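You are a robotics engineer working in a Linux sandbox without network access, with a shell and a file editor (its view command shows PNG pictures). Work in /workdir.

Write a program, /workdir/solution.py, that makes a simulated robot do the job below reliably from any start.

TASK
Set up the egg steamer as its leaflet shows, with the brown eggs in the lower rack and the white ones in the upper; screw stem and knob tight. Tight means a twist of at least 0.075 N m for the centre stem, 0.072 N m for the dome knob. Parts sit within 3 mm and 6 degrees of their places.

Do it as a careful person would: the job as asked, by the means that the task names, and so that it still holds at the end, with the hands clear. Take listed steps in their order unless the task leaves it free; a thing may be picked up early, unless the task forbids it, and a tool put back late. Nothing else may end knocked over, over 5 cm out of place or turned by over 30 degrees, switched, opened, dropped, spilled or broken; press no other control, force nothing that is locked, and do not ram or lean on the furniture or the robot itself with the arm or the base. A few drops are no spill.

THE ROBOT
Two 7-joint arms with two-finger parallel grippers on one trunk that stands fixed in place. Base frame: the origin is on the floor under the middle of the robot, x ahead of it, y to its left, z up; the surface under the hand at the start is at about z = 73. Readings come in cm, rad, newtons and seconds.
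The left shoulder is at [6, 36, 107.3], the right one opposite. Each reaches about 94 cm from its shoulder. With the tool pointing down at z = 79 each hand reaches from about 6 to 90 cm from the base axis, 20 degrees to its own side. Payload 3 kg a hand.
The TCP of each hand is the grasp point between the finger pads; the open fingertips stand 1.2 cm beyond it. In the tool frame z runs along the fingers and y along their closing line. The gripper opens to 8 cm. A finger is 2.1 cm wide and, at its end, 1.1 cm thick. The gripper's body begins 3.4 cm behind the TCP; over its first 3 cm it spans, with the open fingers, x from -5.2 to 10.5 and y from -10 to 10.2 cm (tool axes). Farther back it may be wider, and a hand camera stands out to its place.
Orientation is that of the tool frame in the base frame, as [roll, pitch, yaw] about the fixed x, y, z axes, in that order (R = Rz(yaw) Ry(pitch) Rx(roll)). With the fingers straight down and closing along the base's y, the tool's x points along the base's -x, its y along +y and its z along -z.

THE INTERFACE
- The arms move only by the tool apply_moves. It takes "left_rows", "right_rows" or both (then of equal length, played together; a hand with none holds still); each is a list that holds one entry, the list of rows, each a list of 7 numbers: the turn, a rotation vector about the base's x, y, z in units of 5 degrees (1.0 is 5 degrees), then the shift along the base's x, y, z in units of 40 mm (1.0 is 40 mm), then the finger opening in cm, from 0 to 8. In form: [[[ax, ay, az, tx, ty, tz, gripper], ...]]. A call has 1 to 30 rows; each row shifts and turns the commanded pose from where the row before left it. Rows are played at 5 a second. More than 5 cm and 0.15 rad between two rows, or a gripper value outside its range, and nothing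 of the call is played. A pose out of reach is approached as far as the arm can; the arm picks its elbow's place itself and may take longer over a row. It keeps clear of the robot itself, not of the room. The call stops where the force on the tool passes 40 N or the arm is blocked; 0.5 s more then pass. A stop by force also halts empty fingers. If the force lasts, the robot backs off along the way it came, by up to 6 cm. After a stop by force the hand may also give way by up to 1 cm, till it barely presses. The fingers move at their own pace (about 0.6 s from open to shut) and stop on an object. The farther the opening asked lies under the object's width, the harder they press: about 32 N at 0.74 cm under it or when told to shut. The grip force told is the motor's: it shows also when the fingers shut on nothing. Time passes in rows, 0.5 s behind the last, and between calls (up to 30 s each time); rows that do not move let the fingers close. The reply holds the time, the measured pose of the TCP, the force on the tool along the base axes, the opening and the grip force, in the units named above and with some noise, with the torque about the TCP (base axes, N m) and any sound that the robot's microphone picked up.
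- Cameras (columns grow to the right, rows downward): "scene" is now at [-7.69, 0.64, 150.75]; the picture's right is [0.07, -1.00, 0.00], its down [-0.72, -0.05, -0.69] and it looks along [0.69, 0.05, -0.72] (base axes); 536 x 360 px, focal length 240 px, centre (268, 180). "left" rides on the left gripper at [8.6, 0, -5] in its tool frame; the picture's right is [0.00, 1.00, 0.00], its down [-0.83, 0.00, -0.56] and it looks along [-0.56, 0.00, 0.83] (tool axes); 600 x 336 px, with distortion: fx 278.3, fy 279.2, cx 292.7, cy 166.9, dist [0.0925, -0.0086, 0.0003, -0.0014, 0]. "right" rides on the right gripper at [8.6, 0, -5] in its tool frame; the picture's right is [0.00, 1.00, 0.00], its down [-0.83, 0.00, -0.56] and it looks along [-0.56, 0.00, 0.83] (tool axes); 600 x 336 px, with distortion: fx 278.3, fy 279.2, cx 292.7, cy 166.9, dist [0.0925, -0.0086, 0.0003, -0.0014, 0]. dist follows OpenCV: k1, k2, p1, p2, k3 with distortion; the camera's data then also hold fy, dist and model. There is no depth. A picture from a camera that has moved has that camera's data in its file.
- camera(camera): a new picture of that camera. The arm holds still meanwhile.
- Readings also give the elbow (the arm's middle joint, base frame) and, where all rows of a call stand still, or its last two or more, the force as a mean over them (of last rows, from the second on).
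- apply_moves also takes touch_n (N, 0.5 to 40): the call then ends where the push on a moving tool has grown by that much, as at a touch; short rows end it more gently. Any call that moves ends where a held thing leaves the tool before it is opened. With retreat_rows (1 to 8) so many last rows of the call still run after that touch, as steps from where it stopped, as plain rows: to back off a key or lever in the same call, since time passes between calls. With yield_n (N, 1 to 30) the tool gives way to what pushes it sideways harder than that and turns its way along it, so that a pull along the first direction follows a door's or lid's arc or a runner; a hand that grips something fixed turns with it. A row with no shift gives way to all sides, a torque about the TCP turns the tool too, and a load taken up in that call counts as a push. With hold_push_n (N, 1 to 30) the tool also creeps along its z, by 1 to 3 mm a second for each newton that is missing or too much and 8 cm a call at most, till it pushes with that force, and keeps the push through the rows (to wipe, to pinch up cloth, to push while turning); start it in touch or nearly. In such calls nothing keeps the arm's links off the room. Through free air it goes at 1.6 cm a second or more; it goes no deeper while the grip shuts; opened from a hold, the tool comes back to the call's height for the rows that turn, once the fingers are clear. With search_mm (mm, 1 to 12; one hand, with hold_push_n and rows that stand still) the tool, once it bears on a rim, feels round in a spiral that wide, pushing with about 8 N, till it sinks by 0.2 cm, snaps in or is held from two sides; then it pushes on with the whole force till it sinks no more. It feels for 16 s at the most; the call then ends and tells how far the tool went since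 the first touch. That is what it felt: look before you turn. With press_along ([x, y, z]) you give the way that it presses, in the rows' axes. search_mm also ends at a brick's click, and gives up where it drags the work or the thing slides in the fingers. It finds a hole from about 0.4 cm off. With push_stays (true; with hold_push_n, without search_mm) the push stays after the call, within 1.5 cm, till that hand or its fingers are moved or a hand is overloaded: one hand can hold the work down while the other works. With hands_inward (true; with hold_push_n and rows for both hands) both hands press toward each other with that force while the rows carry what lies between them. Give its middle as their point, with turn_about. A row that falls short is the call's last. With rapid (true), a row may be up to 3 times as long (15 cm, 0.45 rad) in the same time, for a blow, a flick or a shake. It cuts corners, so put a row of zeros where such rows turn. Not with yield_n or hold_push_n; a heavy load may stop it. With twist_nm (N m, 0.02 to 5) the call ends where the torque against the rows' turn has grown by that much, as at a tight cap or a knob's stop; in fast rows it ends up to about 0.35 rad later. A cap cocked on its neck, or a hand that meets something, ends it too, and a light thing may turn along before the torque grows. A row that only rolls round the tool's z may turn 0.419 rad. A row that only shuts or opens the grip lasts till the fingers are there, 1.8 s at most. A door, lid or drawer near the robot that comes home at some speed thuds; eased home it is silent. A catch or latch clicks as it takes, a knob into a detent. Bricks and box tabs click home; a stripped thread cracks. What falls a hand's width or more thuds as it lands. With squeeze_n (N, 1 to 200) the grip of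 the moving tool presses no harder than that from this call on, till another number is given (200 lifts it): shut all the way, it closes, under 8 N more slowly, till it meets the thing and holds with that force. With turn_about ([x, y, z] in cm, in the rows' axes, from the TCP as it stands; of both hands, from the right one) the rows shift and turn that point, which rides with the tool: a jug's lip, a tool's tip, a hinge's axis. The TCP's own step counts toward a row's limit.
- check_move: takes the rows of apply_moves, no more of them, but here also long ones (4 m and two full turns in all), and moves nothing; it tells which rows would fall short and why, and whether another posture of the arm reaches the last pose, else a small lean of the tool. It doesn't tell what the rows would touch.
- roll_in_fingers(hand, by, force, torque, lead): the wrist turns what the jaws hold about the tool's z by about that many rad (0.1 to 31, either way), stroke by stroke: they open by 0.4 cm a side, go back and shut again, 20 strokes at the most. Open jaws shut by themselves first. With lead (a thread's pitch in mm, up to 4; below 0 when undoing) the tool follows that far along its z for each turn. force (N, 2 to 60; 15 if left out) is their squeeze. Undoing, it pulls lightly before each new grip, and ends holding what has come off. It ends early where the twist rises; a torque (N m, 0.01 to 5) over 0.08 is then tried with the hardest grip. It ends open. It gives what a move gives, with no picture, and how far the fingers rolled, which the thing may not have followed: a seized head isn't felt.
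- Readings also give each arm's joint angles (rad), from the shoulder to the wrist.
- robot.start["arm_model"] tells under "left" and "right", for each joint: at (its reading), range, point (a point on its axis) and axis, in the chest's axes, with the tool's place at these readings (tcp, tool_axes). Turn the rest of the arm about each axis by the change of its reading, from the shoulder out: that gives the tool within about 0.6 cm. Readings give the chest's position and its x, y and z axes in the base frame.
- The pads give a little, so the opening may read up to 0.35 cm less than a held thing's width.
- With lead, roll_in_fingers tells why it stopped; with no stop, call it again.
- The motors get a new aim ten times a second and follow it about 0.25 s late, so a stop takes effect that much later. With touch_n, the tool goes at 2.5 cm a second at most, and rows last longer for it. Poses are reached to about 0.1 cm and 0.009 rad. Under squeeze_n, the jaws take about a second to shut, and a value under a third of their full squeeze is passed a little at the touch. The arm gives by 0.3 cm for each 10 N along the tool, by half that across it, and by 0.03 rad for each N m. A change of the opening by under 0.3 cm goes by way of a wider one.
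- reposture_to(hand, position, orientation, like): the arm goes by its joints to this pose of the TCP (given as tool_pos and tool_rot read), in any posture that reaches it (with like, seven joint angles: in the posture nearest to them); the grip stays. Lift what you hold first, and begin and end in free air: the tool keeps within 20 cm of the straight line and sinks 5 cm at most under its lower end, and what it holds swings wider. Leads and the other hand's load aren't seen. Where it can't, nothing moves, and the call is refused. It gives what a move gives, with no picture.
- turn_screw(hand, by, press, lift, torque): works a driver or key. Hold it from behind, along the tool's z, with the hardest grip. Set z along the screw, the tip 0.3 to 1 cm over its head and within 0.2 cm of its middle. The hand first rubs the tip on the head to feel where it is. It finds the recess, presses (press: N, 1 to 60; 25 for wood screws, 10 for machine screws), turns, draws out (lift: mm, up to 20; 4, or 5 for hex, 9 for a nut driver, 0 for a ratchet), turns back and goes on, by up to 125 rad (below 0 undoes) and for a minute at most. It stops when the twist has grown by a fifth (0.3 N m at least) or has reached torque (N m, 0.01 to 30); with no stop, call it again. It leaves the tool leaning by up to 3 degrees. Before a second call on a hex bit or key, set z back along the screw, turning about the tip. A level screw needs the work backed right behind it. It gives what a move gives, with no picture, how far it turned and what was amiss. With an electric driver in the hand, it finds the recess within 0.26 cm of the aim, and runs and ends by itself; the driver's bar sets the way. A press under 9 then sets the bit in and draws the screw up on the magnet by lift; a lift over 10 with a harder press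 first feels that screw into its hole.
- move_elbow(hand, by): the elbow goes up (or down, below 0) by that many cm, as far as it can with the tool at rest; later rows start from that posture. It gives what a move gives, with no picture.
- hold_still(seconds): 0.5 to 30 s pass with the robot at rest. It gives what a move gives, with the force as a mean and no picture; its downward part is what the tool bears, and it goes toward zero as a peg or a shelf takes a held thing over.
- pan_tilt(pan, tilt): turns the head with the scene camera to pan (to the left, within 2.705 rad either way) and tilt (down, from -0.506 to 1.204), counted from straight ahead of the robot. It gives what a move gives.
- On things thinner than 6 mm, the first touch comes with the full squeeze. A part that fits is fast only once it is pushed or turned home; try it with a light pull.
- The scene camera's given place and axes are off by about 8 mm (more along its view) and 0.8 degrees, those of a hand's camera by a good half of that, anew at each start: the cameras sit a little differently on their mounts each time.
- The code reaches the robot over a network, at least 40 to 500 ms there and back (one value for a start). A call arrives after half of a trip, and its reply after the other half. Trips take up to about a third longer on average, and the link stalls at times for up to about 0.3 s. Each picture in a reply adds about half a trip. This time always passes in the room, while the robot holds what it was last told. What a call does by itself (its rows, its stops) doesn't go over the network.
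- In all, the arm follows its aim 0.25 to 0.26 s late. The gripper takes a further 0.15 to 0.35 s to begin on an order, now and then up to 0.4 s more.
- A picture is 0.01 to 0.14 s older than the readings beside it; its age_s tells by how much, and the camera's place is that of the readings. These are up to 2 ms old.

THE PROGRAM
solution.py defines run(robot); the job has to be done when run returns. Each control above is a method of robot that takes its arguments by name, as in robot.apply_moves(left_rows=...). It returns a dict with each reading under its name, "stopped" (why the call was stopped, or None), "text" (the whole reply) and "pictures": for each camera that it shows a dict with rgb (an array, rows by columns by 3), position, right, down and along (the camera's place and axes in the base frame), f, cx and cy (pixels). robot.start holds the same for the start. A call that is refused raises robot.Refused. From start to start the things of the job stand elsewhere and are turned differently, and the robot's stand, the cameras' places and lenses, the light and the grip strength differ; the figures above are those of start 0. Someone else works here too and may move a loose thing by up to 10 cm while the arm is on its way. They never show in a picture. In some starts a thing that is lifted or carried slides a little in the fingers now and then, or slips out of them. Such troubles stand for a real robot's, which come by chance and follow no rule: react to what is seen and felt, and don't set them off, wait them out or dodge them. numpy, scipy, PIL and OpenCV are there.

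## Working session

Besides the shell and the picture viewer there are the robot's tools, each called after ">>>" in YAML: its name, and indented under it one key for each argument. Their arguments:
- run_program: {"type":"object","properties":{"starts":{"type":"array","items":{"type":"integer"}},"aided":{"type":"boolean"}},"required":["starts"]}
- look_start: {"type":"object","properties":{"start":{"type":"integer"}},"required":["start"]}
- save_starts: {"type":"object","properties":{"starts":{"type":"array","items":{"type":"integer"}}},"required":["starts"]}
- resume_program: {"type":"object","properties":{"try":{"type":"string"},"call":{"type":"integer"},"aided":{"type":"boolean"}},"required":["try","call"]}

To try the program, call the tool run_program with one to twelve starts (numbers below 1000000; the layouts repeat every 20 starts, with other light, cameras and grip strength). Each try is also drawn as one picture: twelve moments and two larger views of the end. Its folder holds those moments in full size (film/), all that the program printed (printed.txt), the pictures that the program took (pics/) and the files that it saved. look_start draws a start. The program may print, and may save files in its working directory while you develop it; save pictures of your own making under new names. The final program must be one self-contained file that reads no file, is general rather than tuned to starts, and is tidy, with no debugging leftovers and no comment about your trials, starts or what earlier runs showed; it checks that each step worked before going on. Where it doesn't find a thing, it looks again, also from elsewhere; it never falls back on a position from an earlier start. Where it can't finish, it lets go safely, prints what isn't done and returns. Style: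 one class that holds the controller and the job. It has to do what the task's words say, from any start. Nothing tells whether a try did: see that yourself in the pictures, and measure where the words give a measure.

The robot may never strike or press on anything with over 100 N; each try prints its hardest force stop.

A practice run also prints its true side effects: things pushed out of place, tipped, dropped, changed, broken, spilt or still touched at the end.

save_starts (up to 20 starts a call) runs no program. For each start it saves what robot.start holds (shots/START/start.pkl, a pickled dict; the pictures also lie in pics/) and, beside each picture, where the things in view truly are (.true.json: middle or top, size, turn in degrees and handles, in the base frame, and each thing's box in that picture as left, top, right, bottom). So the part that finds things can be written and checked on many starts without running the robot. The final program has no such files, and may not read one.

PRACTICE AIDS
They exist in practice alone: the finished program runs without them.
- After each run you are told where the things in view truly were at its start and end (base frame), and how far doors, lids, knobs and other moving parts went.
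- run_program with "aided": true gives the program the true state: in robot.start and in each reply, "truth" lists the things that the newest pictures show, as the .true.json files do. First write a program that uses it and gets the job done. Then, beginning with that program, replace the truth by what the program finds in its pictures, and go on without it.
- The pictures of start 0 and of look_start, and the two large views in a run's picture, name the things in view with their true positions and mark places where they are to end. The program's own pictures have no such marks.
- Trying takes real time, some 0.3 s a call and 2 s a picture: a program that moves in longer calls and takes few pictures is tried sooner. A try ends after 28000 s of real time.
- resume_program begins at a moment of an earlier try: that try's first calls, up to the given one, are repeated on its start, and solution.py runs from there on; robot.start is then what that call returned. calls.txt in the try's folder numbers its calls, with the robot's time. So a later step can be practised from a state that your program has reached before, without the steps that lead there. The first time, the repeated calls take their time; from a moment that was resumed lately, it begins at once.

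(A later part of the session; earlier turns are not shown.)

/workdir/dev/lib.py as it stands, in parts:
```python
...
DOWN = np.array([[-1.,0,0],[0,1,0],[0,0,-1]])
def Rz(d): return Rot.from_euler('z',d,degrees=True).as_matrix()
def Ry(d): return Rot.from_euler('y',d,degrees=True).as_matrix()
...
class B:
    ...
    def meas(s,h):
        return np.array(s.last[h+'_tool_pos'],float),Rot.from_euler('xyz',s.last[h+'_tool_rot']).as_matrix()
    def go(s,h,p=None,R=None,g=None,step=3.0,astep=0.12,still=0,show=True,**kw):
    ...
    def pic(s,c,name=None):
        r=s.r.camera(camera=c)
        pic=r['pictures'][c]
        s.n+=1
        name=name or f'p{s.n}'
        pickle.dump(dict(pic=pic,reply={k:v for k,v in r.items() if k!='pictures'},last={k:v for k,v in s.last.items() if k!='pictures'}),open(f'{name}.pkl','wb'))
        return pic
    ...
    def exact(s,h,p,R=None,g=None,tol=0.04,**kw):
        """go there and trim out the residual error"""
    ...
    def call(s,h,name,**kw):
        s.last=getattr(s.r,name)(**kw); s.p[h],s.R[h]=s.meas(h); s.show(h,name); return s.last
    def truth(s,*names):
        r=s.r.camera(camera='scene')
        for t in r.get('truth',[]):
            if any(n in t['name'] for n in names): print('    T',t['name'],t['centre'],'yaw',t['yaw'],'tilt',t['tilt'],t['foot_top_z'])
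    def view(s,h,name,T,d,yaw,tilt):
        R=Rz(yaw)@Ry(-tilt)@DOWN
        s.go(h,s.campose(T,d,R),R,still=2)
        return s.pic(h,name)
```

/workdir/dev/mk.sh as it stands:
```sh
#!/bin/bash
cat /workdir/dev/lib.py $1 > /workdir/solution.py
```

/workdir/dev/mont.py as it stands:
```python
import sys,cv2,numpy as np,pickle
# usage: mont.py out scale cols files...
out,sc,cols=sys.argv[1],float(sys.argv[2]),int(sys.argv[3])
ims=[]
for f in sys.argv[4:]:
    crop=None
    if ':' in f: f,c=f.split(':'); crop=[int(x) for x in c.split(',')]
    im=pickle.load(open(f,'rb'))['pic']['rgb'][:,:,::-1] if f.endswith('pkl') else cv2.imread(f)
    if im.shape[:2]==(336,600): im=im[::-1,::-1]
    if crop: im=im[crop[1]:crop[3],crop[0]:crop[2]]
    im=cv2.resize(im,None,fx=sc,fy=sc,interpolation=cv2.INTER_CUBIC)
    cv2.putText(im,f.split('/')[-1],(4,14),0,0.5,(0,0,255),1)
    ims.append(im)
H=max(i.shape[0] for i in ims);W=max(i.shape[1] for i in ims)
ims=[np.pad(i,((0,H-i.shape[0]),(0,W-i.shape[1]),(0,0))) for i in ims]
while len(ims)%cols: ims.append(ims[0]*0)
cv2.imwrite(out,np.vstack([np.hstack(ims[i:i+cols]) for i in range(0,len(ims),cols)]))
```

>>> run_program:
  starts: [5,12,3]
  aided: true

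```text
start 5: the program ran to its end; ended at 73 s after 35 calls; force stops 0; side effects: none; picture: runs/015_start5/film.png
truly, at the start (base frame, cm): steamer base middle [69.0, 4.5, 77.0], turned -90.0 degrees; egg rack middle [72.4, -28.3, 77.4], turned -90.0 degrees; brown egg middle [53.5, -8.9, 77.4], turned -90.0 degrees; brown egg middle [60.5, -8.9, 77.4], turned -90.0 degrees; brown egg middle [67.5, -8.9, 77.4], turned -90.0 degrees; brown egg middle [74.5, -8.9, 77.4], turned -90.0 degrees; egg rack middle [55.6, -28.3, 77.4], turned -90.0 degrees; white egg middle [53.5, -15.7, 77.4], turned -90.0 degrees; white egg middle [60.5, -15.7, 77.4], turned -90.0 degrees; white egg middle [67.5, -15.7, 77.4], turned -90.0 degrees; white egg middle [74.5, -15.7, 77.4], turned -90.0 degrees; riser ring middle [72.6, 36.0, 77.7], turned -90.0 degrees; steamer dome middle [55.4, 36.0, 78.3], turned -90.0 degrees; centre stem middle [70.0, 19.5, 82.5], turned -90.0 degrees; dome knob middle [59.0, 19.5, 75.2], turned -90.0 degrees; pulp egg holder middle [64.0, -12.3, 75.1], turned -90.0 degrees
truly, at the end (base frame, cm): steamer base middle [69.0, 4.5, 77.0], turned -90.0 degrees; egg rack middle [72.4, -28.3, 77.4], turned -90.0 degrees; brown egg middle [53.5, -8.9, 77.4], turned -90.0 degrees; brown egg middle [60.5, -8.9, 77.4], turned -90.0 degrees; brown egg middle [67.5, -8.9, 77.4], turned -90.0 degrees; brown egg middle [74.5, -8.9, 77.4], turned -90.0 degrees; egg rack middle [55.6, -28.3, 77.4], turned -90.0 degrees; white egg middle [53.5, -15.7, 77.4], turned -90.0 degrees; white egg middle [60.5, -15.7, 77.4], turned -90.0 degrees; white egg middle [67.5, -15.7, 77.4], turned -90.0 degrees; white egg middle [74.5, -15.7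, 77.4], turned -90.0 degrees; riser ring middle [72.8, 35.8, 77.7], turned -89.0 degrees; steamer dome middle [55.4, 36.0, 78.3], turned -90.0 degrees; centre stem middle [70.0, 19.5, 82.5], turned -90.0 degrees; dome knob middle [59.0, 19.5, 75.2], turned -90.0 degrees; stem holder middle [70.0, 19.5, 75.6], turned -90.0 degrees
GRIP 16.6 12.4
[72.6, 36.0, 77.7]
 l t 11.2 p [77.55, 41.01, 81.13] dr [ 0.1  0.  -0.1] F [-0.5, -0.5, -0.7] M [0.04, -0.03, -0.03] w 2.38 0.1 q   
 l t 13.8 p [77.55, 41.03, 81.13] dr [ 0.1  0.1 -0.1] F [-0.6, 0.6, 0.6] M [-0.05, 0.01, -0.01] w 0.77 21.5 q   
40 0.4 0.15 200
    T riser ring [72.8, 36.2, 80.0] yaw -89.0 tilt 5 [75.4, 84.5]
[0.05, 0.06, -1.21] [0.07, -0.03, 0.0] 0.76 20.5
    T riser ring [72.8, 36.2, 79.9] yaw -89.0 tilt 6 [75.3, 84.5]
[72.6, 36.0, 77.7]
 l t 33.2 p [77.55, 41.07, 80.68] dr [-0.2 -0.1  0.1] F [-0.1, 0.9, 0.2] M [-0.01, -0.04, 0.03] w 2.44 0.0 q   
 l t 35.6 p [77.55, 41.07, 80.69] dr [-0.3 -0.  -0. ] F [0.5, 0.6, -0.7] M [0.0, 0.07, -0.03] w 0.79 20.7 q   
34 0.6 0.1 200
    T riser ring [73.0, 36.2, 79.9] yaw -89.0 tilt 8 [74.8, 85.0]
[0.01, 0.05, -1.28] [0.02, -0.06, -0.04] 0.79 21.7
    T riser ring [73.0, 36.2, 79.8] yaw -89.0 tilt 9 [74.6, 85.0]
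[72.8, 35.9, 77.7]
 l t 54.4 p [77.85, 41.04, 81.03] dr [ 0.  -0.  -0.1] F [-0.7, 1.5, 0.7] M [0.02, 0.0, 0.01] w 2.38 0.0 q   
 l t 57.7 p [77.85, 41.03, 81.04] dr [ 0.  -0.  -0.1] F [0.3, 0.4, -0.5] M [0.03, 0.06, -0.02] w 0.78 12.1 q   
40 0.4 0.15 12
    T riser ring [73.4, 36.4, 79.2] yaw -88.0 tilt 13 [73.4, 85.0]
[0.05, 0.03, -0.43] [0.0, -0.01, 0.01] 0.77 12.3
    T riser ring [73.4, 36.3, 79.2] yaw -88.0 tilt 13 [73.4, 85.0]

start 12: the program ran to its end; ended at 71 s after 35 calls; force stops 0; side effects: none; picture: runs/015_start12/film.png
truly, at the start (base frame, cm): steamer base middle [69.0, 4.5, 77.0], turned -90.0 degrees; egg rack middle [72.4, -28.3, 77.4], turned -90.0 degrees; brown egg middle [53.5, -8.9, 77.4], turned -90.0 degrees; brown egg middle [60.5, -8.9, 77.4], turned -90.0 degrees; brown egg middle [67.5, -8.9, 77.4], turned -90.0 degrees; brown egg middle [74.5, -8.9, 77.4], turned -90.0 degrees; egg rack middle [55.6, -28.3, 77.4], turned -90.0 degrees; white egg middle [53.5, -15.7, 77.4], turned -90.0 degrees; white egg middle [60.5, -15.7, 77.4], turned -90.0 degrees; white egg middle [67.5, -15.7, 77.4], turned -90.0 degrees; white egg middle [74.5, -15.7, 77.4], turned -90.0 degrees; riser ring middle [72.6, 36.0, 77.7], turned -90.0 degrees; steamer dome middle [55.4, 36.0, 78.3], turned -90.0 degrees; centre stem middle [70.0, 19.5, 82.5], turned -90.0 degrees; dome knob middle [59.0, 19.5, 75.2], turned -90.0 degrees; stem holder middle [70.0, 19.5, 75.6], turned -90.0 degrees
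truly, at the end (base frame, cm): steamer base middle [69.0, 4.5, 77.0], turned -90.0 degrees; egg rack middle [72.4, -28.3, 77.4], turned -90.0 degrees; brown egg middle [53.5, -8.9, 77.4], turned -90.0 degrees; brown egg middle [60.5, -8.9, 77.4], turned -90.0 degrees; brown egg middle [67.5, -8.9, 77.4], turned -90.0 degrees; brown egg middle [74.5, -8.9, 77.4], turned -90.0 degrees; egg rack middle [55.6, -28.3, 77.4], turned -90.0 degrees; white egg middle [53.5, -15.7, 77.4], turned -90.0 degrees; white egg middle [60.5, -15.7, 77.4], turned -90.0 degrees; white egg middle [67.5, -15.7, 77.4], turned -90.0 degrees; white egg middle [74.5, -15.7, 77.4], turned -90.0 degrees; riser ring middle [72.8, 35.9, 77.7], turned -89.0 degrees; steamer dome middle [55.4, 36.0, 78.3], turned -90.0 degrees; centre stem middle [70.0, 19.5, 82.5], turned -90.0 degrees; dome knob middle [59.0, 19.5, 75.2], turned -90.0 degrees; stem holder middle [70.0, 19.5, 75.6], turned -90.0 degrees
GRIP 18.9 16.1
[72.6, 36.0, 77.7]
 l t 10.8 p [77.53, 41.24, 81.05] dr [0.1 0.  0.3] F [0.4, -1.0, 0.8] M [0.01, -0.03, -0.02] w 2.4 0.0 q   
 l t 13.0 p [77.54, 41.24, 81.06] dr [0.1 0.1 0.4] F [-0.1, -0.3, 1.3] M [-0.15, -0.05, 0.05] w 0.76 27.0 q   
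40 0.4 0.15 200
    T riser ring [72.8, 36.1, 79.8] yaw -90.0 tilt 5 [75.3, 84.3]
[-0.12, 0.06, -1.23] [0.06, -0.06, 0.02] 0.75 26.9
    T riser ring [72.8, 36.1, 79.8] yaw -90.0 tilt 6 [75.2, 84.4]
[72.6, 36.0, 77.7]
 l t 31.8 p [77.62, 41.09, 80.69] dr [0.  0.1 0.1] F [-0.5, -0.1, 0.2] M [0.0, 0.05, 0.01] w 2.34 0.2 q   
 l t 34.4 p [77.62, 41.09, 80.69] dr [-0.1  0.2  0.1] F [-0.7, 0.8, 0.3] M [-0.01, 0.13, -0.05] w 0.79 27.2 q   
34 0.6 0.1 200
    T riser ring [73.2, 36.4, 79.7] yaw -90.0 tilt 11 [74.2, 85.1]
[-0.08, -0.05, -1.33] [0.09, -0.05, 0.02] 0.76 26.5
    T riser ring [73.2, 36.5, 79.6] yaw -90.0 tilt 11 [74.0, 85.2]
[72.7, 36.0, 77.7]
 l t 52.3 p [77.67, 41.0, 80.78] dr [ 0.1 -0.  -0.1] F [-0.5, 0.9, 0.0] M [0.0, -0.01, 0.02] w 2.42 0.1 q   
 l t 55.3 p [77.67, 41.02, 80.78] dr [ 0.  -0.  -0.1] F [-0.1, 0.6, 0.2] M [-0.07, 0.02, -0.02] w 0.79 19.0 q   
40 0.4 0.15 12
    T riser ring [73.4, 36.4, 79.3] yaw -88.0 tilt 14 [73.4, 85.3]
[0.39, 0.46, -0.06] [-0.05, -0.02, 0.03] 0.8 19.2
    T riser ring [73.4, 36.4, 79.3] yaw -88.0 tilt 14 [73.4, 85.2]

start 3: the program ran to its end; ended at 76 s after 35 calls; force stops 0; side effects: none; picture: runs/015_start3/film.png
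truly, at the start (base frame, cm): steamer base middle [69.0, 4.5, 77.0], turned -90.0 degrees; egg rack middle [72.4, -28.3, 77.4], turned -90.0 degrees; brown egg middle [53.5, -8.9, 77.4], turned -90.0 degrees; brown egg middle [60.5, -8.9, 77.4], turned -90.0 degrees; brown egg middle [67.5, -8.9, 77.4], turned -90.0 degrees; brown egg middle [74.5, -8.9, 77.4], turned -90.0 degrees; egg rack middle [55.6, -28.3, 77.4], turned -90.0 degrees; white egg middle [53.5, -15.7, 77.4], turned -90.0 degrees; white egg middle [60.5, -15.7, 77.4], turned -90.0 degrees; white egg middle [67.5, -15.7, 77.4], turned -90.0 degrees; white egg middle [74.5, -15.7, 77.4], turned -90.0 degrees; riser ring middle [72.6, 36.0, 77.7], turned -90.0 degrees; steamer dome middle [55.4, 36.0, 78.3], turned -90.0 degrees; centre stem middle [70.0, 19.5, 82.5], turned -90.0 degrees; dome knob middle [59.0, 19.5, 75.2], turned -90.0 degrees; stem holder middle [70.0, 19.5, 75.6], turned -90.0 degrees
truly, at the end (base frame, cm): steamer base middle [69.0, 4.5, 77.0], turned -90.0 degrees; egg rack middle [72.4, -28.3, 77.4], turned -90.0 degrees; brown egg middle [53.5, -8.9, 77.4], turned -90.0 degrees; brown egg middle [60.5, -8.9, 77.4], turned -90.0 degrees; brown egg middle [67.5, -8.9, 77.4], turned -90.0 degrees; brown egg middle [74.5, -8.9, 77.4], turned -90.0 degrees; egg rack middle [55.6, -28.3, 77.4], turned -90.0 degrees; white egg middle [53.5, -15.7, 77.4], turned -90.0 degrees; white egg middle [60.5, -15.7, 77.4], turned -90.0 degrees; white egg middle [67.5, -15.7, 77.4], turned -90.0 degrees; white egg middle [74.5, -15.7, 77.4], turned -90.0 degrees; riser ring middle [73.1, 36.1, 77.7], turned -89.0 degrees; steamer dome middle [55.4, 36.0, 78.3], turned -90.0 degrees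; centre stem middle [70.0, 19.5, 82.5], turned -90.0 degrees; dome knob middle [59.0, 19.5, 75.2], turned -90.0 degrees; stem holder middle [70.0, 19.5, 75.6], turned -90.0 degrees
GRIP 17.0 17.1
[72.6, 36.0, 77.7]
 l t 12.1 p [77.45, 40.92, 80.95] dr [-0.2 -0.1  0.3] F [-0.3, -0.6, 0.8] M [0.0, -0.01, 0.0] w 2.39 0.1 q   
 l t 15.3 p [77.41, 40.98, 80.97] dr [-0.3 -0.1  0.2] F [0.1, -0.9, 0.4] M [-0.16, -0.05, -0.03] w 0.79 22.0 q   
40 0.4 0.15 200
    T riser ring [72.8, 36.1, 80.3] yaw -89.0 tilt 3 [76.3, 84.4]
[-0.04, 0.04, -1.19] [0.05, -0.07, 0.02] 0.75 22.0
    T riser ring [72.8, 36.1, 80.3] yaw -89.0 tilt 3 [76.2, 84.4]
[72.7, 36.1, 77.7]
 l t 34.9 p [77.71, 41.41, 80.69] dr [ 0.1 -0.   0.2] F [0.0, -0.1, -0.8] M [0.01, 0.02, 0.0] w 2.35 0.0 q   
 l t 37.4 p [77.72, 41.41, 80.69] dr [-0.   0.1  0.3] F [1.0, 0.6, 0.1] M [-0.12, -0.13, 0.04] w 0.81 21.8 q   
34 0.6 0.1 200
    T riser ring [73.2, 36.5, 79.6] yaw -89.0 tilt 10 [74.4, 84.9]
[-0.01, -0.12, -1.32] [0.08, -0.1, -0.03] 0.79 22.0
    T riser ring [73.2, 36.5, 79.5] yaw -89.0 tilt 11 [74.1, 84.9]
[72.9, 36.1, 77.7]
 l t 56.7 p [77.75, 41.21, 80.83] dr [ 0.2 -0.1 -0.2] F [-0.2, -0.1, 0.0] M [-0.01, 0.01, 0.03] w 2.4 0.1 q   
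 l t 59.8 p [77.75, 41.23, 80.83] dr [ 0.1 -0.  -0.2] F [-1.0, 0.0, 0.0] M [-0.04, 0.0, -0.02] w 0.82 16.9 q   
40 0.4 0.15 12
    T riser ring [73.6, 36.7, 79.3] yaw -88.0 tilt 14 [73.4, 85.3]
[-0.04, 0.03, -0.77] [0.0, 0.02, -0.03] 0.81 16.6
    T riser ring [73.6, 36.7, 79.3] yaw -88.0 tilt 14 [73.4, 85.3]
```

```bash
cd /workdir; grep -H GRIP runs/015*/printed.txt
```

```text
runs/015_start12/printed.txt:GRIP 18.9 16.1
runs/015_start3/printed.txt:GRIP 17.0 17.1
runs/015_start5/printed.txt:GRIP 16.6 12.4
```

```bash
cd /workdir
cat > dev/e11.py <<'EOF'
def TR(yaw,tilt): return Rz(yaw)@Ry(-tilt)@DOWN
def ring(robot): return [t for t in robot.camera(camera='scene')['truth'] if 'ring' in t['name']][0]
def run(robot):
    b=B(robot); b.q=False; b.show=lambda *a,**k:None
    h='left'
    b.go(h,[66,34,100],TR(-45,0),g=2.4,show=False)
    fw=Rz(-45)@np.array([1.,0,0]); y=TR(-45,0)[:,1]
    out=[]
    for th,d in [(36,-0.3),(36,-0.1),(36,0.1),(36,0.3),(42,-0.3),(42,-0.1),(42,0.1),(42,0.3),(46,-0.3),(46,-0.1),(20,0),(20,0.3),(0,0),(0,0.3),(0,1.2)]:
        c=np.array(ring(robot)['centre'][:2]+[81.3])
        R=TR(-45,th)
        g=c+7.15*y+[0,0,-d]-0.1*fw
        b.go(h,g+[0,0,4],R,g=2.4,show=False)
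        b.exact(h,g,R,step=1,tol=0.06)
        b.go(h,g=0,still=5,squeeze_n=200); z=b.meas(h)[0][2]
        b.go(h,b.p[h]+[0,0,7],step=1,show=False); a=ring(robot)['tilt']
        b.go(h,b.p[h]+[0,4,3],step=2); b.go(h,b.p[h]-[0,4,3],step=2)
        r=robot.hold_still(seconds=6); t=ring(robot)
        print('S',th,d,round(81.3-z,2),a,t['tilt'],r['left_width'],r['left_finger_force'],t['centre'],t['yaw'])
        b.go(h,g,step=0.7,show=False)
        b.go(h,g=2.4,still=3,show=False); b.go(h,g+[0,0,4],show=False)
EOF
dev/mk.sh dev/e11.py
```

```text
(no output)
```

>>> run_program:
  starts: [5]
  aided: true

```text
start 5: the program ran to its end; ended at 390 s after 237 calls; force stops 0; side effects: none; picture: runs/016_start5/film.png
truly, at the start (base frame, cm): steamer base middle [69.0, 4.5, 77.0], turned -90.0 degrees; egg rack middle [72.4, -28.3, 77.4], turned -90.0 degrees; brown egg middle [53.5, -8.9, 77.4], turned -90.0 degrees; brown egg middle [60.5, -8.9, 77.4], turned -90.0 degrees; brown egg middle [67.5, -8.9, 77.4], turned -90.0 degrees; brown egg middle [74.5, -8.9, 77.4], turned -90.0 degrees; egg rack middle [55.6, -28.3, 77.4], turned -90.0 degrees; white egg middle [53.5, -15.7, 77.4], turned -90.0 degrees; white egg middle [60.5, -15.7, 77.4], turned -90.0 degrees; white egg middle [67.5, -15.7, 77.4], turned -90.0 degrees; white egg middle [74.5, -15.7, 77.4], turned -90.0 degrees; riser ring middle [72.6, 36.0, 77.7], turned -90.0 degrees; steamer dome middle [55.4, 36.0, 78.3], turned -90.0 degrees; centre stem middle [70.0, 19.5, 82.5], turned -90.0 degrees; dome knob middle [59.0, 19.5, 75.2], turned -90.0 degrees; pulp egg holder middle [64.0, -12.3, 75.1], turned -90.0 degrees
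truly, at the end (base frame, cm): steamer base middle [69.0, 4.5, 77.0], turned -90.0 degrees; egg rack middle [72.4, -28.3, 77.4], turned -90.0 degrees; brown egg middle [53.5, -8.9, 77.4], turned -90.0 degrees; brown egg middle [60.5, -8.9, 77.4], turned -90.0 degrees; brown egg middle [67.5, -8.9, 77.4], turned -90.0 degrees; brown egg middle [74.5, -8.9, 77.4], turned -90.0 degrees; egg rack middle [55.6, -28.3, 77.4], turned -90.0 degrees; white egg middle [53.5, -15.7, 77.4], turned -90.0 degrees; white egg middle [60.5, -15.7, 77.4], turned -90.0 degrees; white egg middle [67.5, -15.7, 77.4], turned -90.0 degrees; white egg middle [74.5, -15.7, 77.4], turned -90.0 degrees; riser ring middle [76.7, 42.4, 77.6], turned -96.0 degrees; steamer dome middle [55.4, 36.0, 78.3], turned -90.0 degrees; centre stem middle [70.0, 19.5, 82.5], turned -90.0 degrees; dome knob middle [59.0, 19.5, 75.2], turned -90.0 degrees; blue tea towel middle [89.9, 60.9, 75.3]
S 36 -0.3 -0.3 31 32 0.67 20.8 [74.3, 37.8, 81.3] -85.0
S 36 -0.1 -0.13 24 25 0.63 21.0 [73.2, 38.0, 82.1] -95.0
S 36 0.1 0.08 12 12 0.62 21.6 [72.7, 37.3, 83.2] -97.0
S 36 0.3 0.27 17 24 0.63 21.1 [73.6, 38.0, 81.9] -94.0
S 42 -0.3 -0.3 4 4 0.61 21.4 [72.5, 37.1, 84.2] -98.0
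S 42 -0.1 -0.15 3 4 0.59 21.0 [72.7, 37.1, 84.3] -98.0
S 42 0.1 0.11 11 11 0.59 20.9 [73.2, 37.5, 83.3] -97.0
S 42 0.3 0.24 23 23 0.61 21.2 [74.0, 38.1, 82.0] -95.0
S 46 -0.3 -0.39 35 35 0.57 20.7 [75.0, 38.7, 81.1] -92.0
S 46 -0.1 -0.02 1 3 0.6 21.0 [73.1, 37.0, 84.4] -98.0
S 20 0 0.07 5 5 0.68 21.3 [73.7, 36.8, 84.0] -97.0
S 20 0.3 0.29 7 7 0.73 21.4 [74.1, 37.0, 83.9] -96.0
S 0 0 -0.04 3 4 0.66 21.2 [73.9, 37.0, 84.3] -98.0
S 0 0.3 0.37 2 3 0.66 21.3 [74.3, 36.9, 84.5] -98.0
S 0 1.2 1.16 7 9 0.0 16.7 [76.7, 42.4, 77.6] -96.0
```

```bash
cd /workdir
cat > dev/e12.py <<'EOF'
def TR(yaw,tilt): return Rz(yaw)@Ry(-tilt)@DOWN
def near(b,p,name='egg'):
    r=b.r.camera(camera='scene')
    for t in r.get('truth',[]):
        if name in t['name'] and np.linalg.norm(np.array(t['centre'])-p)<3 : print('    T',t['name'],t['centre'],'yaw',t['yaw'],'tilt',t['tilt'],t['foot_top_z'])
def egg(b,h,src,yaw0,az,yaw1,z0,tag):
    R=TR(yaw0,22); z=R[:,2]
    e=np.array([src[0],src[1],77.4])
    b.go(h,e+[0,0,21],R,g=5.2,show=False)
    b.go(h,e-0.3*z+[0,0,4],show=False)
    b.go(h,e-0.3*z,step=1,show=False)
    b.go(h,g=0,still=3,squeeze_n=10,show=False)
    b.go(h,b.p[h]+[0,0,2],step=1,show=False)
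    b.go(h,b.p[h]+[0,0,z0+7-79.4],step=2,show=False)
    R=TR(yaw1,22); z=R[:,2]
    a=np.radians(az); d=np.array([np.cos(a),np.sin(a),0])
    t=np.array([69,4.5,z0])+4.28*d
    if abs(az)<90 and h=='left': b.go(h,[60,14,z0+7],TR(-60,22),show=False)
    b.go(h,t-0.3*z+[0,0,7]+3*d,R,show=False)
    b.go(h,t-0.3*z+[0,0,5],R,show=False)
    b.go(h,t-0.3*z+[0,0,1.0],R,step=1.5,still=1,show=False)
    b.go(h,b.p[h]+[0,0,-2],step=0.15,touch_n=2)
    b.go(h,g=5.0,still=2,show=False)
    b.go(h,b.p[h]-5*z+[0,0,2],step=1.5,show=False)
    near(b,t)
    b.go(h,b.p[h]+[0,0,5]+4*d,show=False)
    b.go(h,[58,26 if h=='left' else -28,100],TR(-30 if h=='left' else 30,0),show=False)
def run(robot):
    b=B(robot)
    h='right'
    b.go(h,[60,-28,100],TR(30,10),show=False)
    R=TR(45,50); z=R[:,2]
    hub=np.array([72.4,-28.3,79.9])
    b.go(h,hub-6*z+[0,0,6],R,g=5,show=False)
    b.go(h,hub-4*z,R,show=False)
    b.exact(h,hub-0.3*z,step=1)
    b.go(h,g=0,still=3,squeeze_n=25,show=False)
    b.go(h,b.p[h]+[0,0,3],step=1,show=False)
    b.go(h,b.p[h]+[0,0,19],step=2,show=False)
    over=np.array([69,4.5,101.9])-0.3*z
    b.exact(h,over,step=2)
    for i in range(3):
        b.go(h,over+[0,0,-11.5],step=0.3,touch_n=4)
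        b.truth('rack')
        if b.meas(h)[0][2]<92.0: break
    b.go(h,g=4.5,still=2,show=False)
    b.go(h,b.p[h]-5*z,step=1,show=False)
    b.truth('rack','ring')
    b.go(h,b.p[h]+[-4,-6,6],show=False)
    b.go(h,[60,-32,100],DOWN,show=False)
    egg(b,'left',(53.5,-15.7),0,45,-115,87.4,'e1')
    egg(b,'right',(74.5,-15.7),90,-45,115,87.4,'e2')
    egg(b,'left',(60.6,-16.1),0,135,-45,87.4,'e3')
    egg(b,'right',(67.5,-15.7),45,-135,45,87.4,'e4')
    h='left'
    b.go(h,[55.4,36,90],DOWN,g=5,show=False)
    b.exact(h,[55.4,36,82.6],step=1.5)
    b.go(h,g=0,still=3,squeeze_n=25); b.truth('dome')
    b.go(h,b.p[h]+[0,0,3],step=1,show=False)
    b.go(h,b.p[h]+[0,0,20],step=2,show=False); b.pic(h,'dome_own')
    b.exact(h,[69,4.5,105.6],step=2); b.truth('dome')
    b.exact(h,[69,4.5,98],step=1); b.truth('dome')
    b.view('right','dome_side',[69,4.5,92],30,60,25); b.pic(h,'dome_own2')
    b.go(h,b.p[h]+[0,0,-5],step=0.15,touch_n=3); b.truth('dome'); b.pic('right','dome_side2')
EOF
dev/mk.sh dev/e12.py
```

```text
(no output)
```

>>> resume_program:
  try: "012_start0"
  call: 182
  aided: true

```text
start 0: the program ran to its end; ended at 599 s after 109 calls; force stops 4, the hardest at 45 N; side effects: steamer egg10 broken; steamer stem is still touched; picture: runs/017_start0/film.png
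truly, at the start (base frame, cm): steamer base middle [69.0, 4.5, 77.0], turned -90.0 degrees; egg rack middle [72.4, -28.3, 77.4], turned -90.0 degrees; brown egg middle [53.5, -8.9, 77.4], turned -90.0 degrees; brown egg middle [60.5, -8.9, 77.4], turned -90.0 degrees; brown egg middle [67.5, -8.9, 77.4], turned -90.0 degrees; brown egg middle [74.5, -8.9, 77.4], turned -90.0 degrees; egg rack middle [55.6, -28.3, 77.4], turned -90.0 degrees; white egg middle [53.5, -15.7, 77.4], turned -90.0 degrees; white egg middle [60.5, -15.7, 77.4], turned -90.0 degrees; white egg middle [67.5, -15.7, 77.4], turned -90.0 degrees; white egg middle [74.5, -15.7, 77.4], turned -90.0 degrees; riser ring middle [72.6, 36.0, 77.7], turned -90.0 degrees; steamer dome middle [55.4, 36.0, 78.3], turned -90.0 degrees; centre stem middle [70.0, 19.5, 82.5], turned -90.0 degrees; dome knob middle [59.0, 19.5, 75.2], turned -90.0 degrees; pulp egg holder middle [64.0, -12.3, 75.1], turned -90.0 degrees
truly, at the end (base frame, cm): steamer base middle [68.4, 4.9, 77.0], turned -86.0 degrees; egg rack middle [78.6, 31.0, 76.9], turned 136.0 degrees; brown egg middle [71.1, 8.2, 80.9], turned 162.0 degrees; brown egg middle [65.2, 7.5, 81.0], turned -135.0 degrees; brown egg middle [65.5, 1.7, 80.9], turned -135.0 degrees; brown egg middle [71.6, 2.3, 80.9], turned -51.0 degrees; egg rack middle [68.4, 4.9, 82.4], turned -86.0 degrees; white egg middle [-849.9, 479.2, -6002.7], turned 3.0 degrees; white egg middle [60.6, -16.1, 77.4], turned -90.0 degrees; white egg middle [68.8, 0.1, 83.8], turned -45.0 degrees; white egg middle [73.5, 39.7, 76.4], turned 145.0 degrees; riser ring middle [68.4, 4.8, 82.7], turned -85.0 degrees; steamer dome middle [54.9, 36.0, 78.3], turned -90.0 degrees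; centre stem middle [68.4, 4.9, 86.9], turned -79.0 degrees; dome knob middle [59.0, 19.5, 75.2], turned -90.0 degrees; slate grey board middle [64.0, 4.5, 73.6], turned -90.0 degrees
 l t 517.5 p [65.93, 7.66, 86.7] dr [ 0.2 -0.1  0.4] F [0.3, 0.2, -0.4] M [0.02, 0.0, 0.03] w 0.0 21.5 q [-0.4  0.7  0.8  2.  -0.9  0.4  0.2]  ['stops so far: 1, the hardest at 40 N']
 r t 554.2 p [65.68, 1.64, 87.01] dr [0. 0. 0.] F [-0.8, -0.2, -0.6] M [-0.02, -0.03, 0.02] w 4.11 7.5 q [ 0.7  0.6 -0.1  1.9  0.5  0.3 -0.6] stopped in row 14 (right hand): the force on the tool changed by as much as was asked; the commanded pose now  ['stops so far: 1, the hardest at 40 N']
exact2 l t 569.4 p [55.86, 36.01, 83.74] dr [0. 0. 0.] F [0.8, 0.9, 4.4] M [0.06, 0.08, 0.04] w 1.13 0.1 q [-0.9  0.5  0.9  2.4 -0.7  0.6  0.5] stopped in row 2 (left hand): the force on the tool passed its limit at 45 N (the readings are from after the  ['stops so far: 4, the hardest at 45 N']
 l t 571.1 p [55.83, 36.04, 83.71] dr [-0.  -0.   0.1] F [-0.8, -0.2, -0.1] M [0.0, -0.02, -0.01] w 0.0 19.0 q [-0.9  0.5  0.9  2.4 -0.7  0.6  0.5]  ['stops so far: 4, the hardest at 45 N']
    T steamer dome [54.9, 36.0, 78.3] yaw -90.0 tilt 0 [74.2, 82.5]
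    T dome knob [59.0, 19.5, 75.2] yaw -90.0 tilt 0 [74.2, 76.2]
exact2 l t 584.3 p [68.97, 4.46, 105.63] dr [-0.2  0.1 -0.2] F [-0.2, -0.8, 0.1] M [-0.02, 0.02, 0.01] w 0.0 19.4 q [-2.  -0.7  2.2  1.4  0.6  1.3  0.2]  ['stops so far: 4, the hardest at 45 N']
    T steamer dome [54.9, 36.0, 78.3] yaw -90.0 tilt 0 [74.2, 82.5]
    T dome knob [59.0, 19.5, 75.2] yaw -90.0 tilt 0 [74.2, 76.2]
exact2 l t 590.8 p [69.04, 4.46, 98.03] dr [-0.1  0.  -0.1] F [0.3, 0.6, 0.9] M [-0.01, 0.0, -0.02] w 0.0 19.2 q [-2.  -0.8  2.2  1.5  0.7  1.2  0.1]  ['stops so far: 4, the hardest at 45 N']
    T steamer dome [54.9, 36.0, 78.3] yaw -90.0 tilt 0 [74.2, 82.5]
    T dome knob [59.0, 19.5, 75.2] yaw -90.0 tilt 0 [74.2, 76.2]
 r t 593.2 p [60.14, -14.44, 104.73] dr [0. 0. 0.] F [-1.0, 0.5, 0.7] M [-0.04, 0.02, 0.01] w 5.04 0.1 q [ 0.7  0.  -0.3  2.2  0.3  0.7 -0.8]  ['right hand out of reach, approached as far as the arm can: row 6 (row 6: the arm would meet the other arm; short by 2.5 cm and 0.087 rad)', 'stops so far: 4, the hardest at 45 N']
 l t 598.3 p [69.11, 4.44, 96.12] dr [0. 0. 0.] F [-0.8, -0.1, 0.6] M [-0.01, 0.02, 0.05] w 0.0 19.3 q [-2.3 -0.6  2.6  1.5  0.4  1.1  0.3] stopped in row 16 (left hand): the force on the tool changed by as much as was asked; the commanded pose now l ['stops so far: 4, the hardest at 45 N']
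    T steamer dome [54.9, 36.0, 78.3] yaw -90.0 tilt 0 [74.2, 82.5]
    T dome knob [59.0, 19.5, 75.2] yaw -90.0 tilt 0 [74.2, 76.2]
```

```bash
cd /workdir; cut -c1-200 runs/017_start0/printed.txt | head -22; R=runs/017_start0; tail -n2 $R/calls.txt; python dev/mont.py dev/v.png 1.3 2 $R/dome_own.pkl $R/dome_side.pkl $R/dome_own2.pkl $R/dome_side2.pkl
```

```text
exact2 r t 397.1 p [72.25, -28.5, 80.13] dr [-0.1 -0.   0.1] F [-1.1, 0.8, 0.3] M [0.03, 0.01, -0.01] w 4.96 0.1 q [ 0.3  0.7 -0.2  1.9  1.9  0.7 -2.4]  
exact2 r t 411.6 p [68.8, 4.36, 102.11] dr [-0.1 -0.1  0.2] F [-0.3, 0.5, -0.7] M [-0.03, 0.0, 0.01] w 2.27 25.3 q [ 0.7  0.5 -0.1  1.8  1.4  0.1 -1.4]  
 r t 420.9 p [68.86, 4.37, 91.54] dr [0. 0. 0.] F [-0.9, 0.2, 0.4] M [0.0, -0.03, 0.0] w 2.27 25.2 q [ 0.7  0.7 -0.1  1.7  1.9  0.1 -2. ] stopped in row 9 (right hand): the force on the tool changed b
    T egg rack [69.1, 4.5, 88.8] yaw -90.0 tilt 0 [85.6, 92.0]
    T egg rack [69.0, 4.5, 82.4] yaw -90.0 tilt 0 [79.2, 85.6]
    T egg rack [69.0, 4.5, 88.8] yaw -90.0 tilt 0 [85.6, 92.0]
    T egg rack [69.0, 4.5, 82.4] yaw -90.0 tilt 0 [79.2, 85.6]
    T riser ring [69.0, 4.4, 82.7] yaw -93.0 tilt 0 [79.2, 86.3]
 l t 457.2 p [72.03, 7.52, 87.62] dr [0. 0. 0.] F [0.1, 0.2, -0.2] M [0.01, 0.03, -0.04] w 4.2 9.3 q [-0.4  1.1  1.   1.4 -0.6  1.1 -1.4] stopped in row 9 (left hand): the force on the tool changed by
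    T white egg [72.0, 7.5, 87.3] yaw 155.0 tilt 2 [84.4, 90.1]
 r t 487.8 p [72.05, 1.28, 87.67] dr [0. 0. 0.] F [0.1, -0.8, 0.2] M [0.01, -0.06, 0.01] w 4.17 9.1 q [ 0.4  0.9  0.   1.2  0.4  1.1 -1.8] stopped in row 10 (right hand): the force on the tool changed
    T white egg [71.9, 1.4, 87.3] yaw -64.0 tilt 1 [84.5, 90.1]
 l t 517.5 p [65.93, 7.66, 86.7] dr [ 0.2 -0.1  0.4] F [0.3, 0.2, -0.4] M [0.02, 0.0, 0.03] w 0.0 21.5 q [-0.4  0.7  0.8  2.  -0.9  0.4  0.2]  ['stops so far: 1, the hardest at 40 N']
 r t 554.2 p [65.68, 1.64, 87.01] dr [0. 0. 0.] F [-0.8, -0.2, -0.6] M [-0.02, -0.03, 0.02] w 4.11 7.5 q [ 0.7  0.6 -0.1  1.9  0.5  0.3 -0.6] stopped in row 14 (right hand): the force on the tool chan
exact2 l t 569.4 p [55.86, 36.01, 83.74] dr [0. 0. 0.] F [0.8, 0.9, 4.4] M [0.06, 0.08, 0.04] w 1.13 0.1 q [-0.9  0.5  0.9  2.4 -0.7  0.6  0.5] stopped in row 2 (left hand): the force on the tool pass
 l t 571.1 p [55.83, 36.04, 83.71] dr [-0.  -0.   0.1] F [-0.8, -0.2, -0.1] M [0.0, -0.02, -0.01] w 0.0 19.0 q [-0.9  0.5  0.9  2.4 -0.7  0.6  0.5]  ['stops so far: 4, the hardest at 45 N']
    T steamer dome [54.9, 36.0, 78.3] yaw -90.0 tilt 0 [74.2, 82.5]
    T dome knob [59.0, 19.5, 75.2] yaw -90.0 tilt 0 [74.2, 76.2]
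exact2 l t 584.3 p [68.97, 4.46, 105.63] dr [-0.2  0.1 -0.2] F [-0.2, -0.8, 0.1] M [-0.02, 0.02, 0.01] w 0.0 19.4 q [-2.  -0.7  2.2  1.4  0.6  1.3  0.2]  ['stops so far: 4, the hardest at 45 N']
    T steamer dome [54.9, 36.0, 78.3] yaw -90.0 tilt 0 [74.2, 82.5]
    T dome knob [59.0, 19.5, 75.2] yaw -90.0 tilt 0 [74.2, 76.2]
exact2 l t 590.8 p [69.04, 4.46, 98.03] dr [-0.1  0.  -0.1] F [0.3, 0.6, 0.9] M [-0.01, 0.0, -0.02] w 0.0 19.2 q [-2.  -0.8  2.2  1.5  0.7  1.2  0.1]  ['stops so far: 4, the hardest at 45 N']
290 598.6 s camera
291 599.0 s camera
```

View /workdir/dev/v.png

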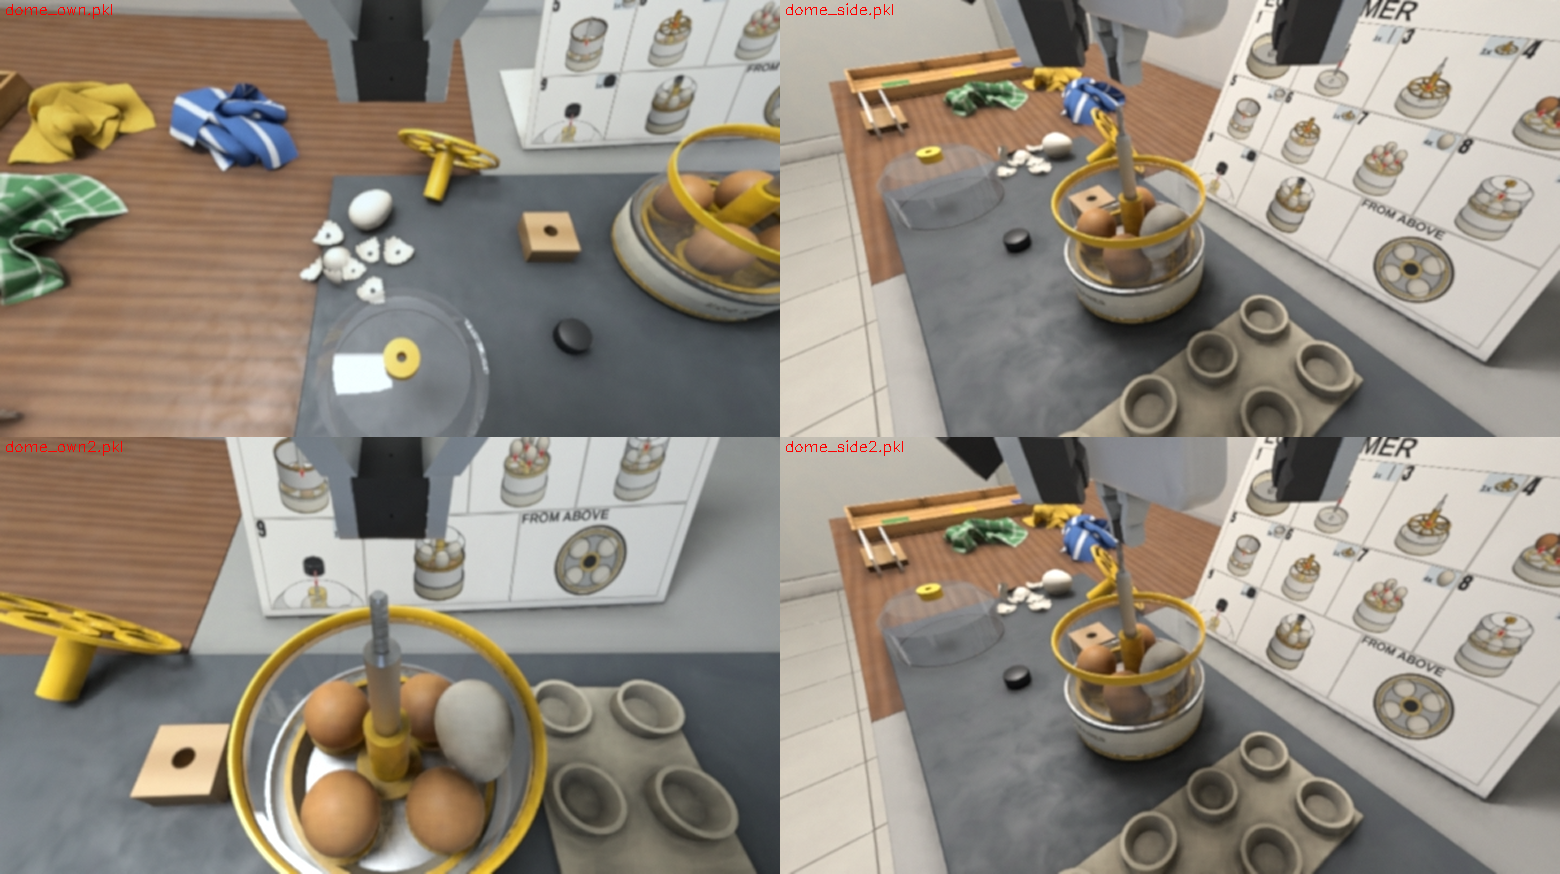

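View /workdir/runs/017_start0/film.png

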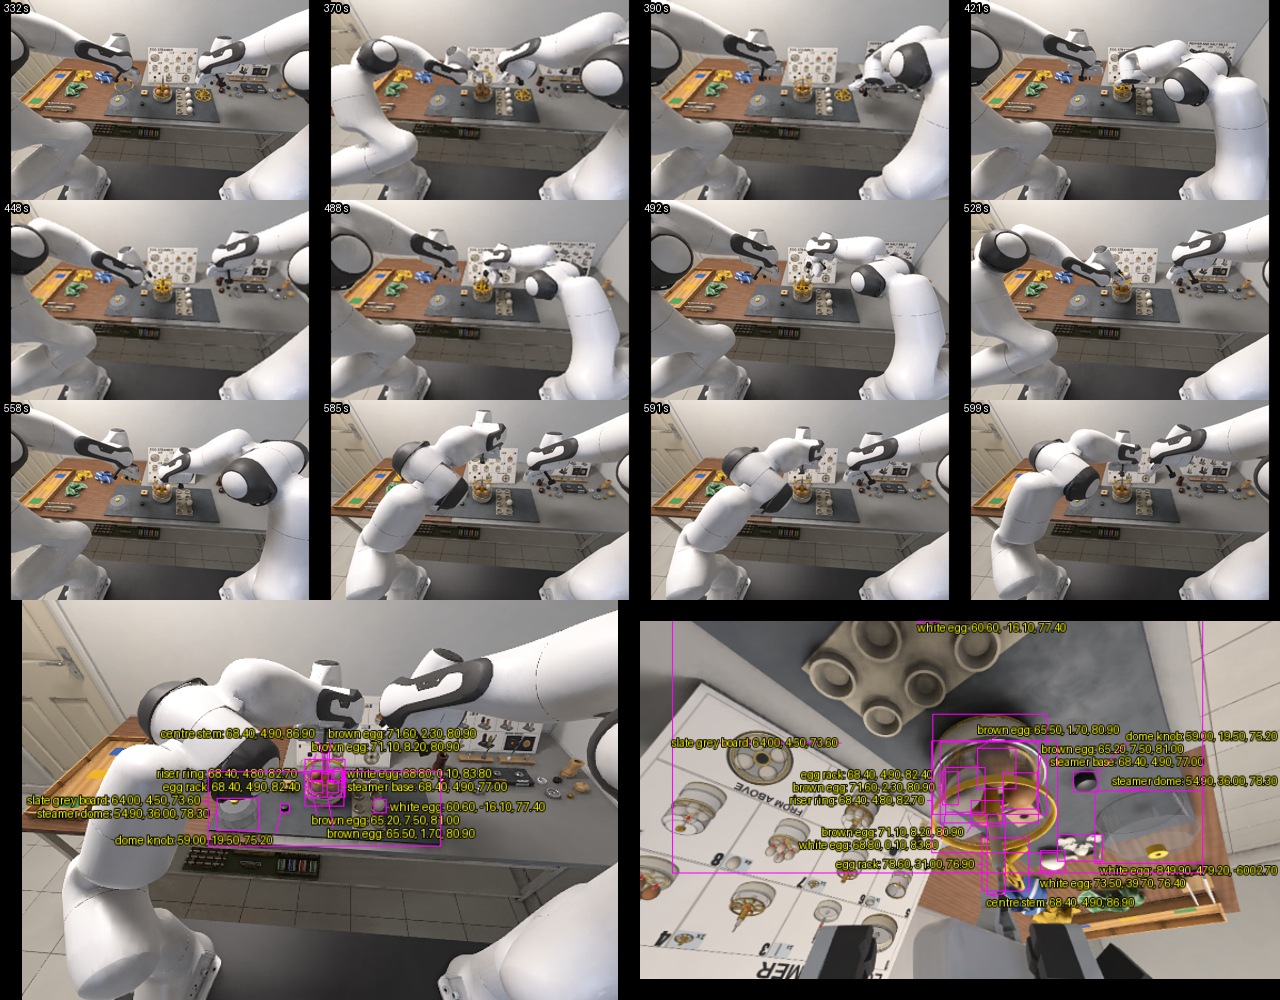

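```bash
cd /workdir; sed -n 183,245p runs/017_start0/calls.txt | tr '\n' ';'
```

```text
183 387.9 s apply_moves;184 390.3 s apply_moves;185 391.7 s apply_moves;186 393.5 s apply_moves;187 394.7 s apply_moves;188 395.9 s apply_moves;189 397.1 s apply_moves;190 399.5 s apply_moves;191 400.8 s apply_moves;192 403.6 s apply_moves;193 408.0 s apply_moves;194 409.3 s apply_moves;195 410.4 s apply_moves;196 411.6 s apply_moves;197 418.4 s apply_moves;198 420.9 s apply_moves;199 421.2 s camera;200 423.1 s apply_moves;201 424.9 s apply_moves;202 425.2 s camera;203 426.9 s apply_moves;204 430.4 s apply_moves;205 434.1 s apply_moves;206 436.8 s apply_moves;207 438.4 s apply_moves;208 440.9 s apply_moves;209 442.1 s apply_moves;210 444.3 s apply_moves;211 448.0 s apply_moves;212 451.1 s apply_moves;213 453.0 s apply_moves;214 454.6 s apply_moves;215 457.2 s apply_moves;216 459.0 s apply_moves;217 460.8 s apply_moves;218 461.0 s camera;219 462.7 s apply_moves;220 466.1 s apply_moves;221 470.4 s apply_moves;222 472.5 s apply_moves;223 474.1 s apply_moves;224 476.6 s apply_moves;225 477.8 s apply_moves;226 480.2 s apply_moves;227 482.2 s apply_moves;228 483.3 s apply_moves;229 484.9 s apply_moves;230 487.8 s apply_moves;231 489.6 s apply_moves;232 491.3 s apply_moves;233 491.6 s camera;234 493.1 s apply_moves;235 496.4 s apply_moves;236 500.0 s apply_moves;237 500.9 s apply_moves;238 501.9 s apply_moves;239 506.6 s apply_moves;240 507.8 s apply_moves;241 509.1 s apply_moves;242 511.2 s apply_moves;243 512.4 s apply_moves;244 513.9 s apply_moves;245 517.5 s apply_moves;
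```

```bash
cd /workdir
cat > dev/e13.py <<'EOF'
def TR(yaw,tilt): return Rz(yaw)@Ry(-tilt)@DOWN
def run(robot):
    b=B(robot)
    b.go('right',[55,-36,102],DOWN,show=False)
    h='left'
    b.go(h,[55.4,36,90],DOWN,g=5,show=False)
    b.exact(h,[55.4,36,82.6],step=1.5)
    b.go(h,g=0,still=3,squeeze_n=25); b.truth('steamer dome')
    b.go(h,b.p[h]+[0,0,3],step=1,show=False)
    b.go(h,b.p[h]+[0,0,20],step=2,show=False); b.pic(h,'dome_own')
    b.exact(h,[69,4.5,105.6],step=2)
    b.exact(h,[69,4.5,98],step=1); b.truth('steamer dome')
    b.view('right','dome_side',[69,4.5,92],34,60,25); b.pic(h,'dome_own2')
    for dx in (0.45,0.3,0.15):
        b.exact(h,[69+dx,4.5,97],step=1)
        b.go(h,b.p[h]+[0,0,-3.5],step=0.15,touch_n=3); b.truth('steamer dome','base')
        b.go(h,[69+dx,4.5,97],step=0.5,show=False)
    b.exact(h,[69,4.5,97],step=1)
    b.go(h,b.p[h]+[0,0,-3.5],step=0.15,touch_n=3); b.truth('steamer dome'); b.pic('right','dome_side2'); b.pic(h,'dome_own3')
    b.go(h,g=4.5,still=2,show=False); b.go(h,b.p[h]+[0,0,6],show=False); b.truth('steamer dome','ring'); b.pic(h,'dome_done')
    b.go(h,[59,19.5,100],g=5,show=False)
    b.go(h,[59,19.5,80],show=False)
    b.exact(h,[59,19.5,75.7],step=1)
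    b.go(h,g=0,still=3,squeeze_n=20); b.truth('knob')
    b.go(h,b.p[h]+[0,0,3],step=1,show=False)
    b.go(h,b.p[h]+[0,0,20],step=2,show=False); b.pic(h,'knob_own')
    b.exact(h,[69,4.5,98],step=2); b.truth('knob'); b.pic(h,'knob_own2'); b.pic('right','knob_side')
    for dx in (0.45,0.3,0.15,0):
        b.exact(h,[69+dx,4.5,97],step=1)
        b.go(h,b.p[h]+[0,0,-2.5],step=0.1,touch_n=3); b.truth('knob')
        if dx: b.go(h,[69+dx,4.5,97],step=0.5,show=False)
    for i in range(3):
        r=b.call(h,'roll_in_fingers',hand=h,by=25,force=15,torque=0.11,lead=1.0); print(r['text'][-300:])
        b.truth('knob','base','stem')
        if 'rose' in r['text']: break
    b.go(h,g=5,still=2); b.go(h,b.p[h]+[0,0,6]); b.pic('right','knob_done'); b.pic('left','knob_done2')
EOF
dev/mk.sh dev/e13.py
```

```text
(no output)
```

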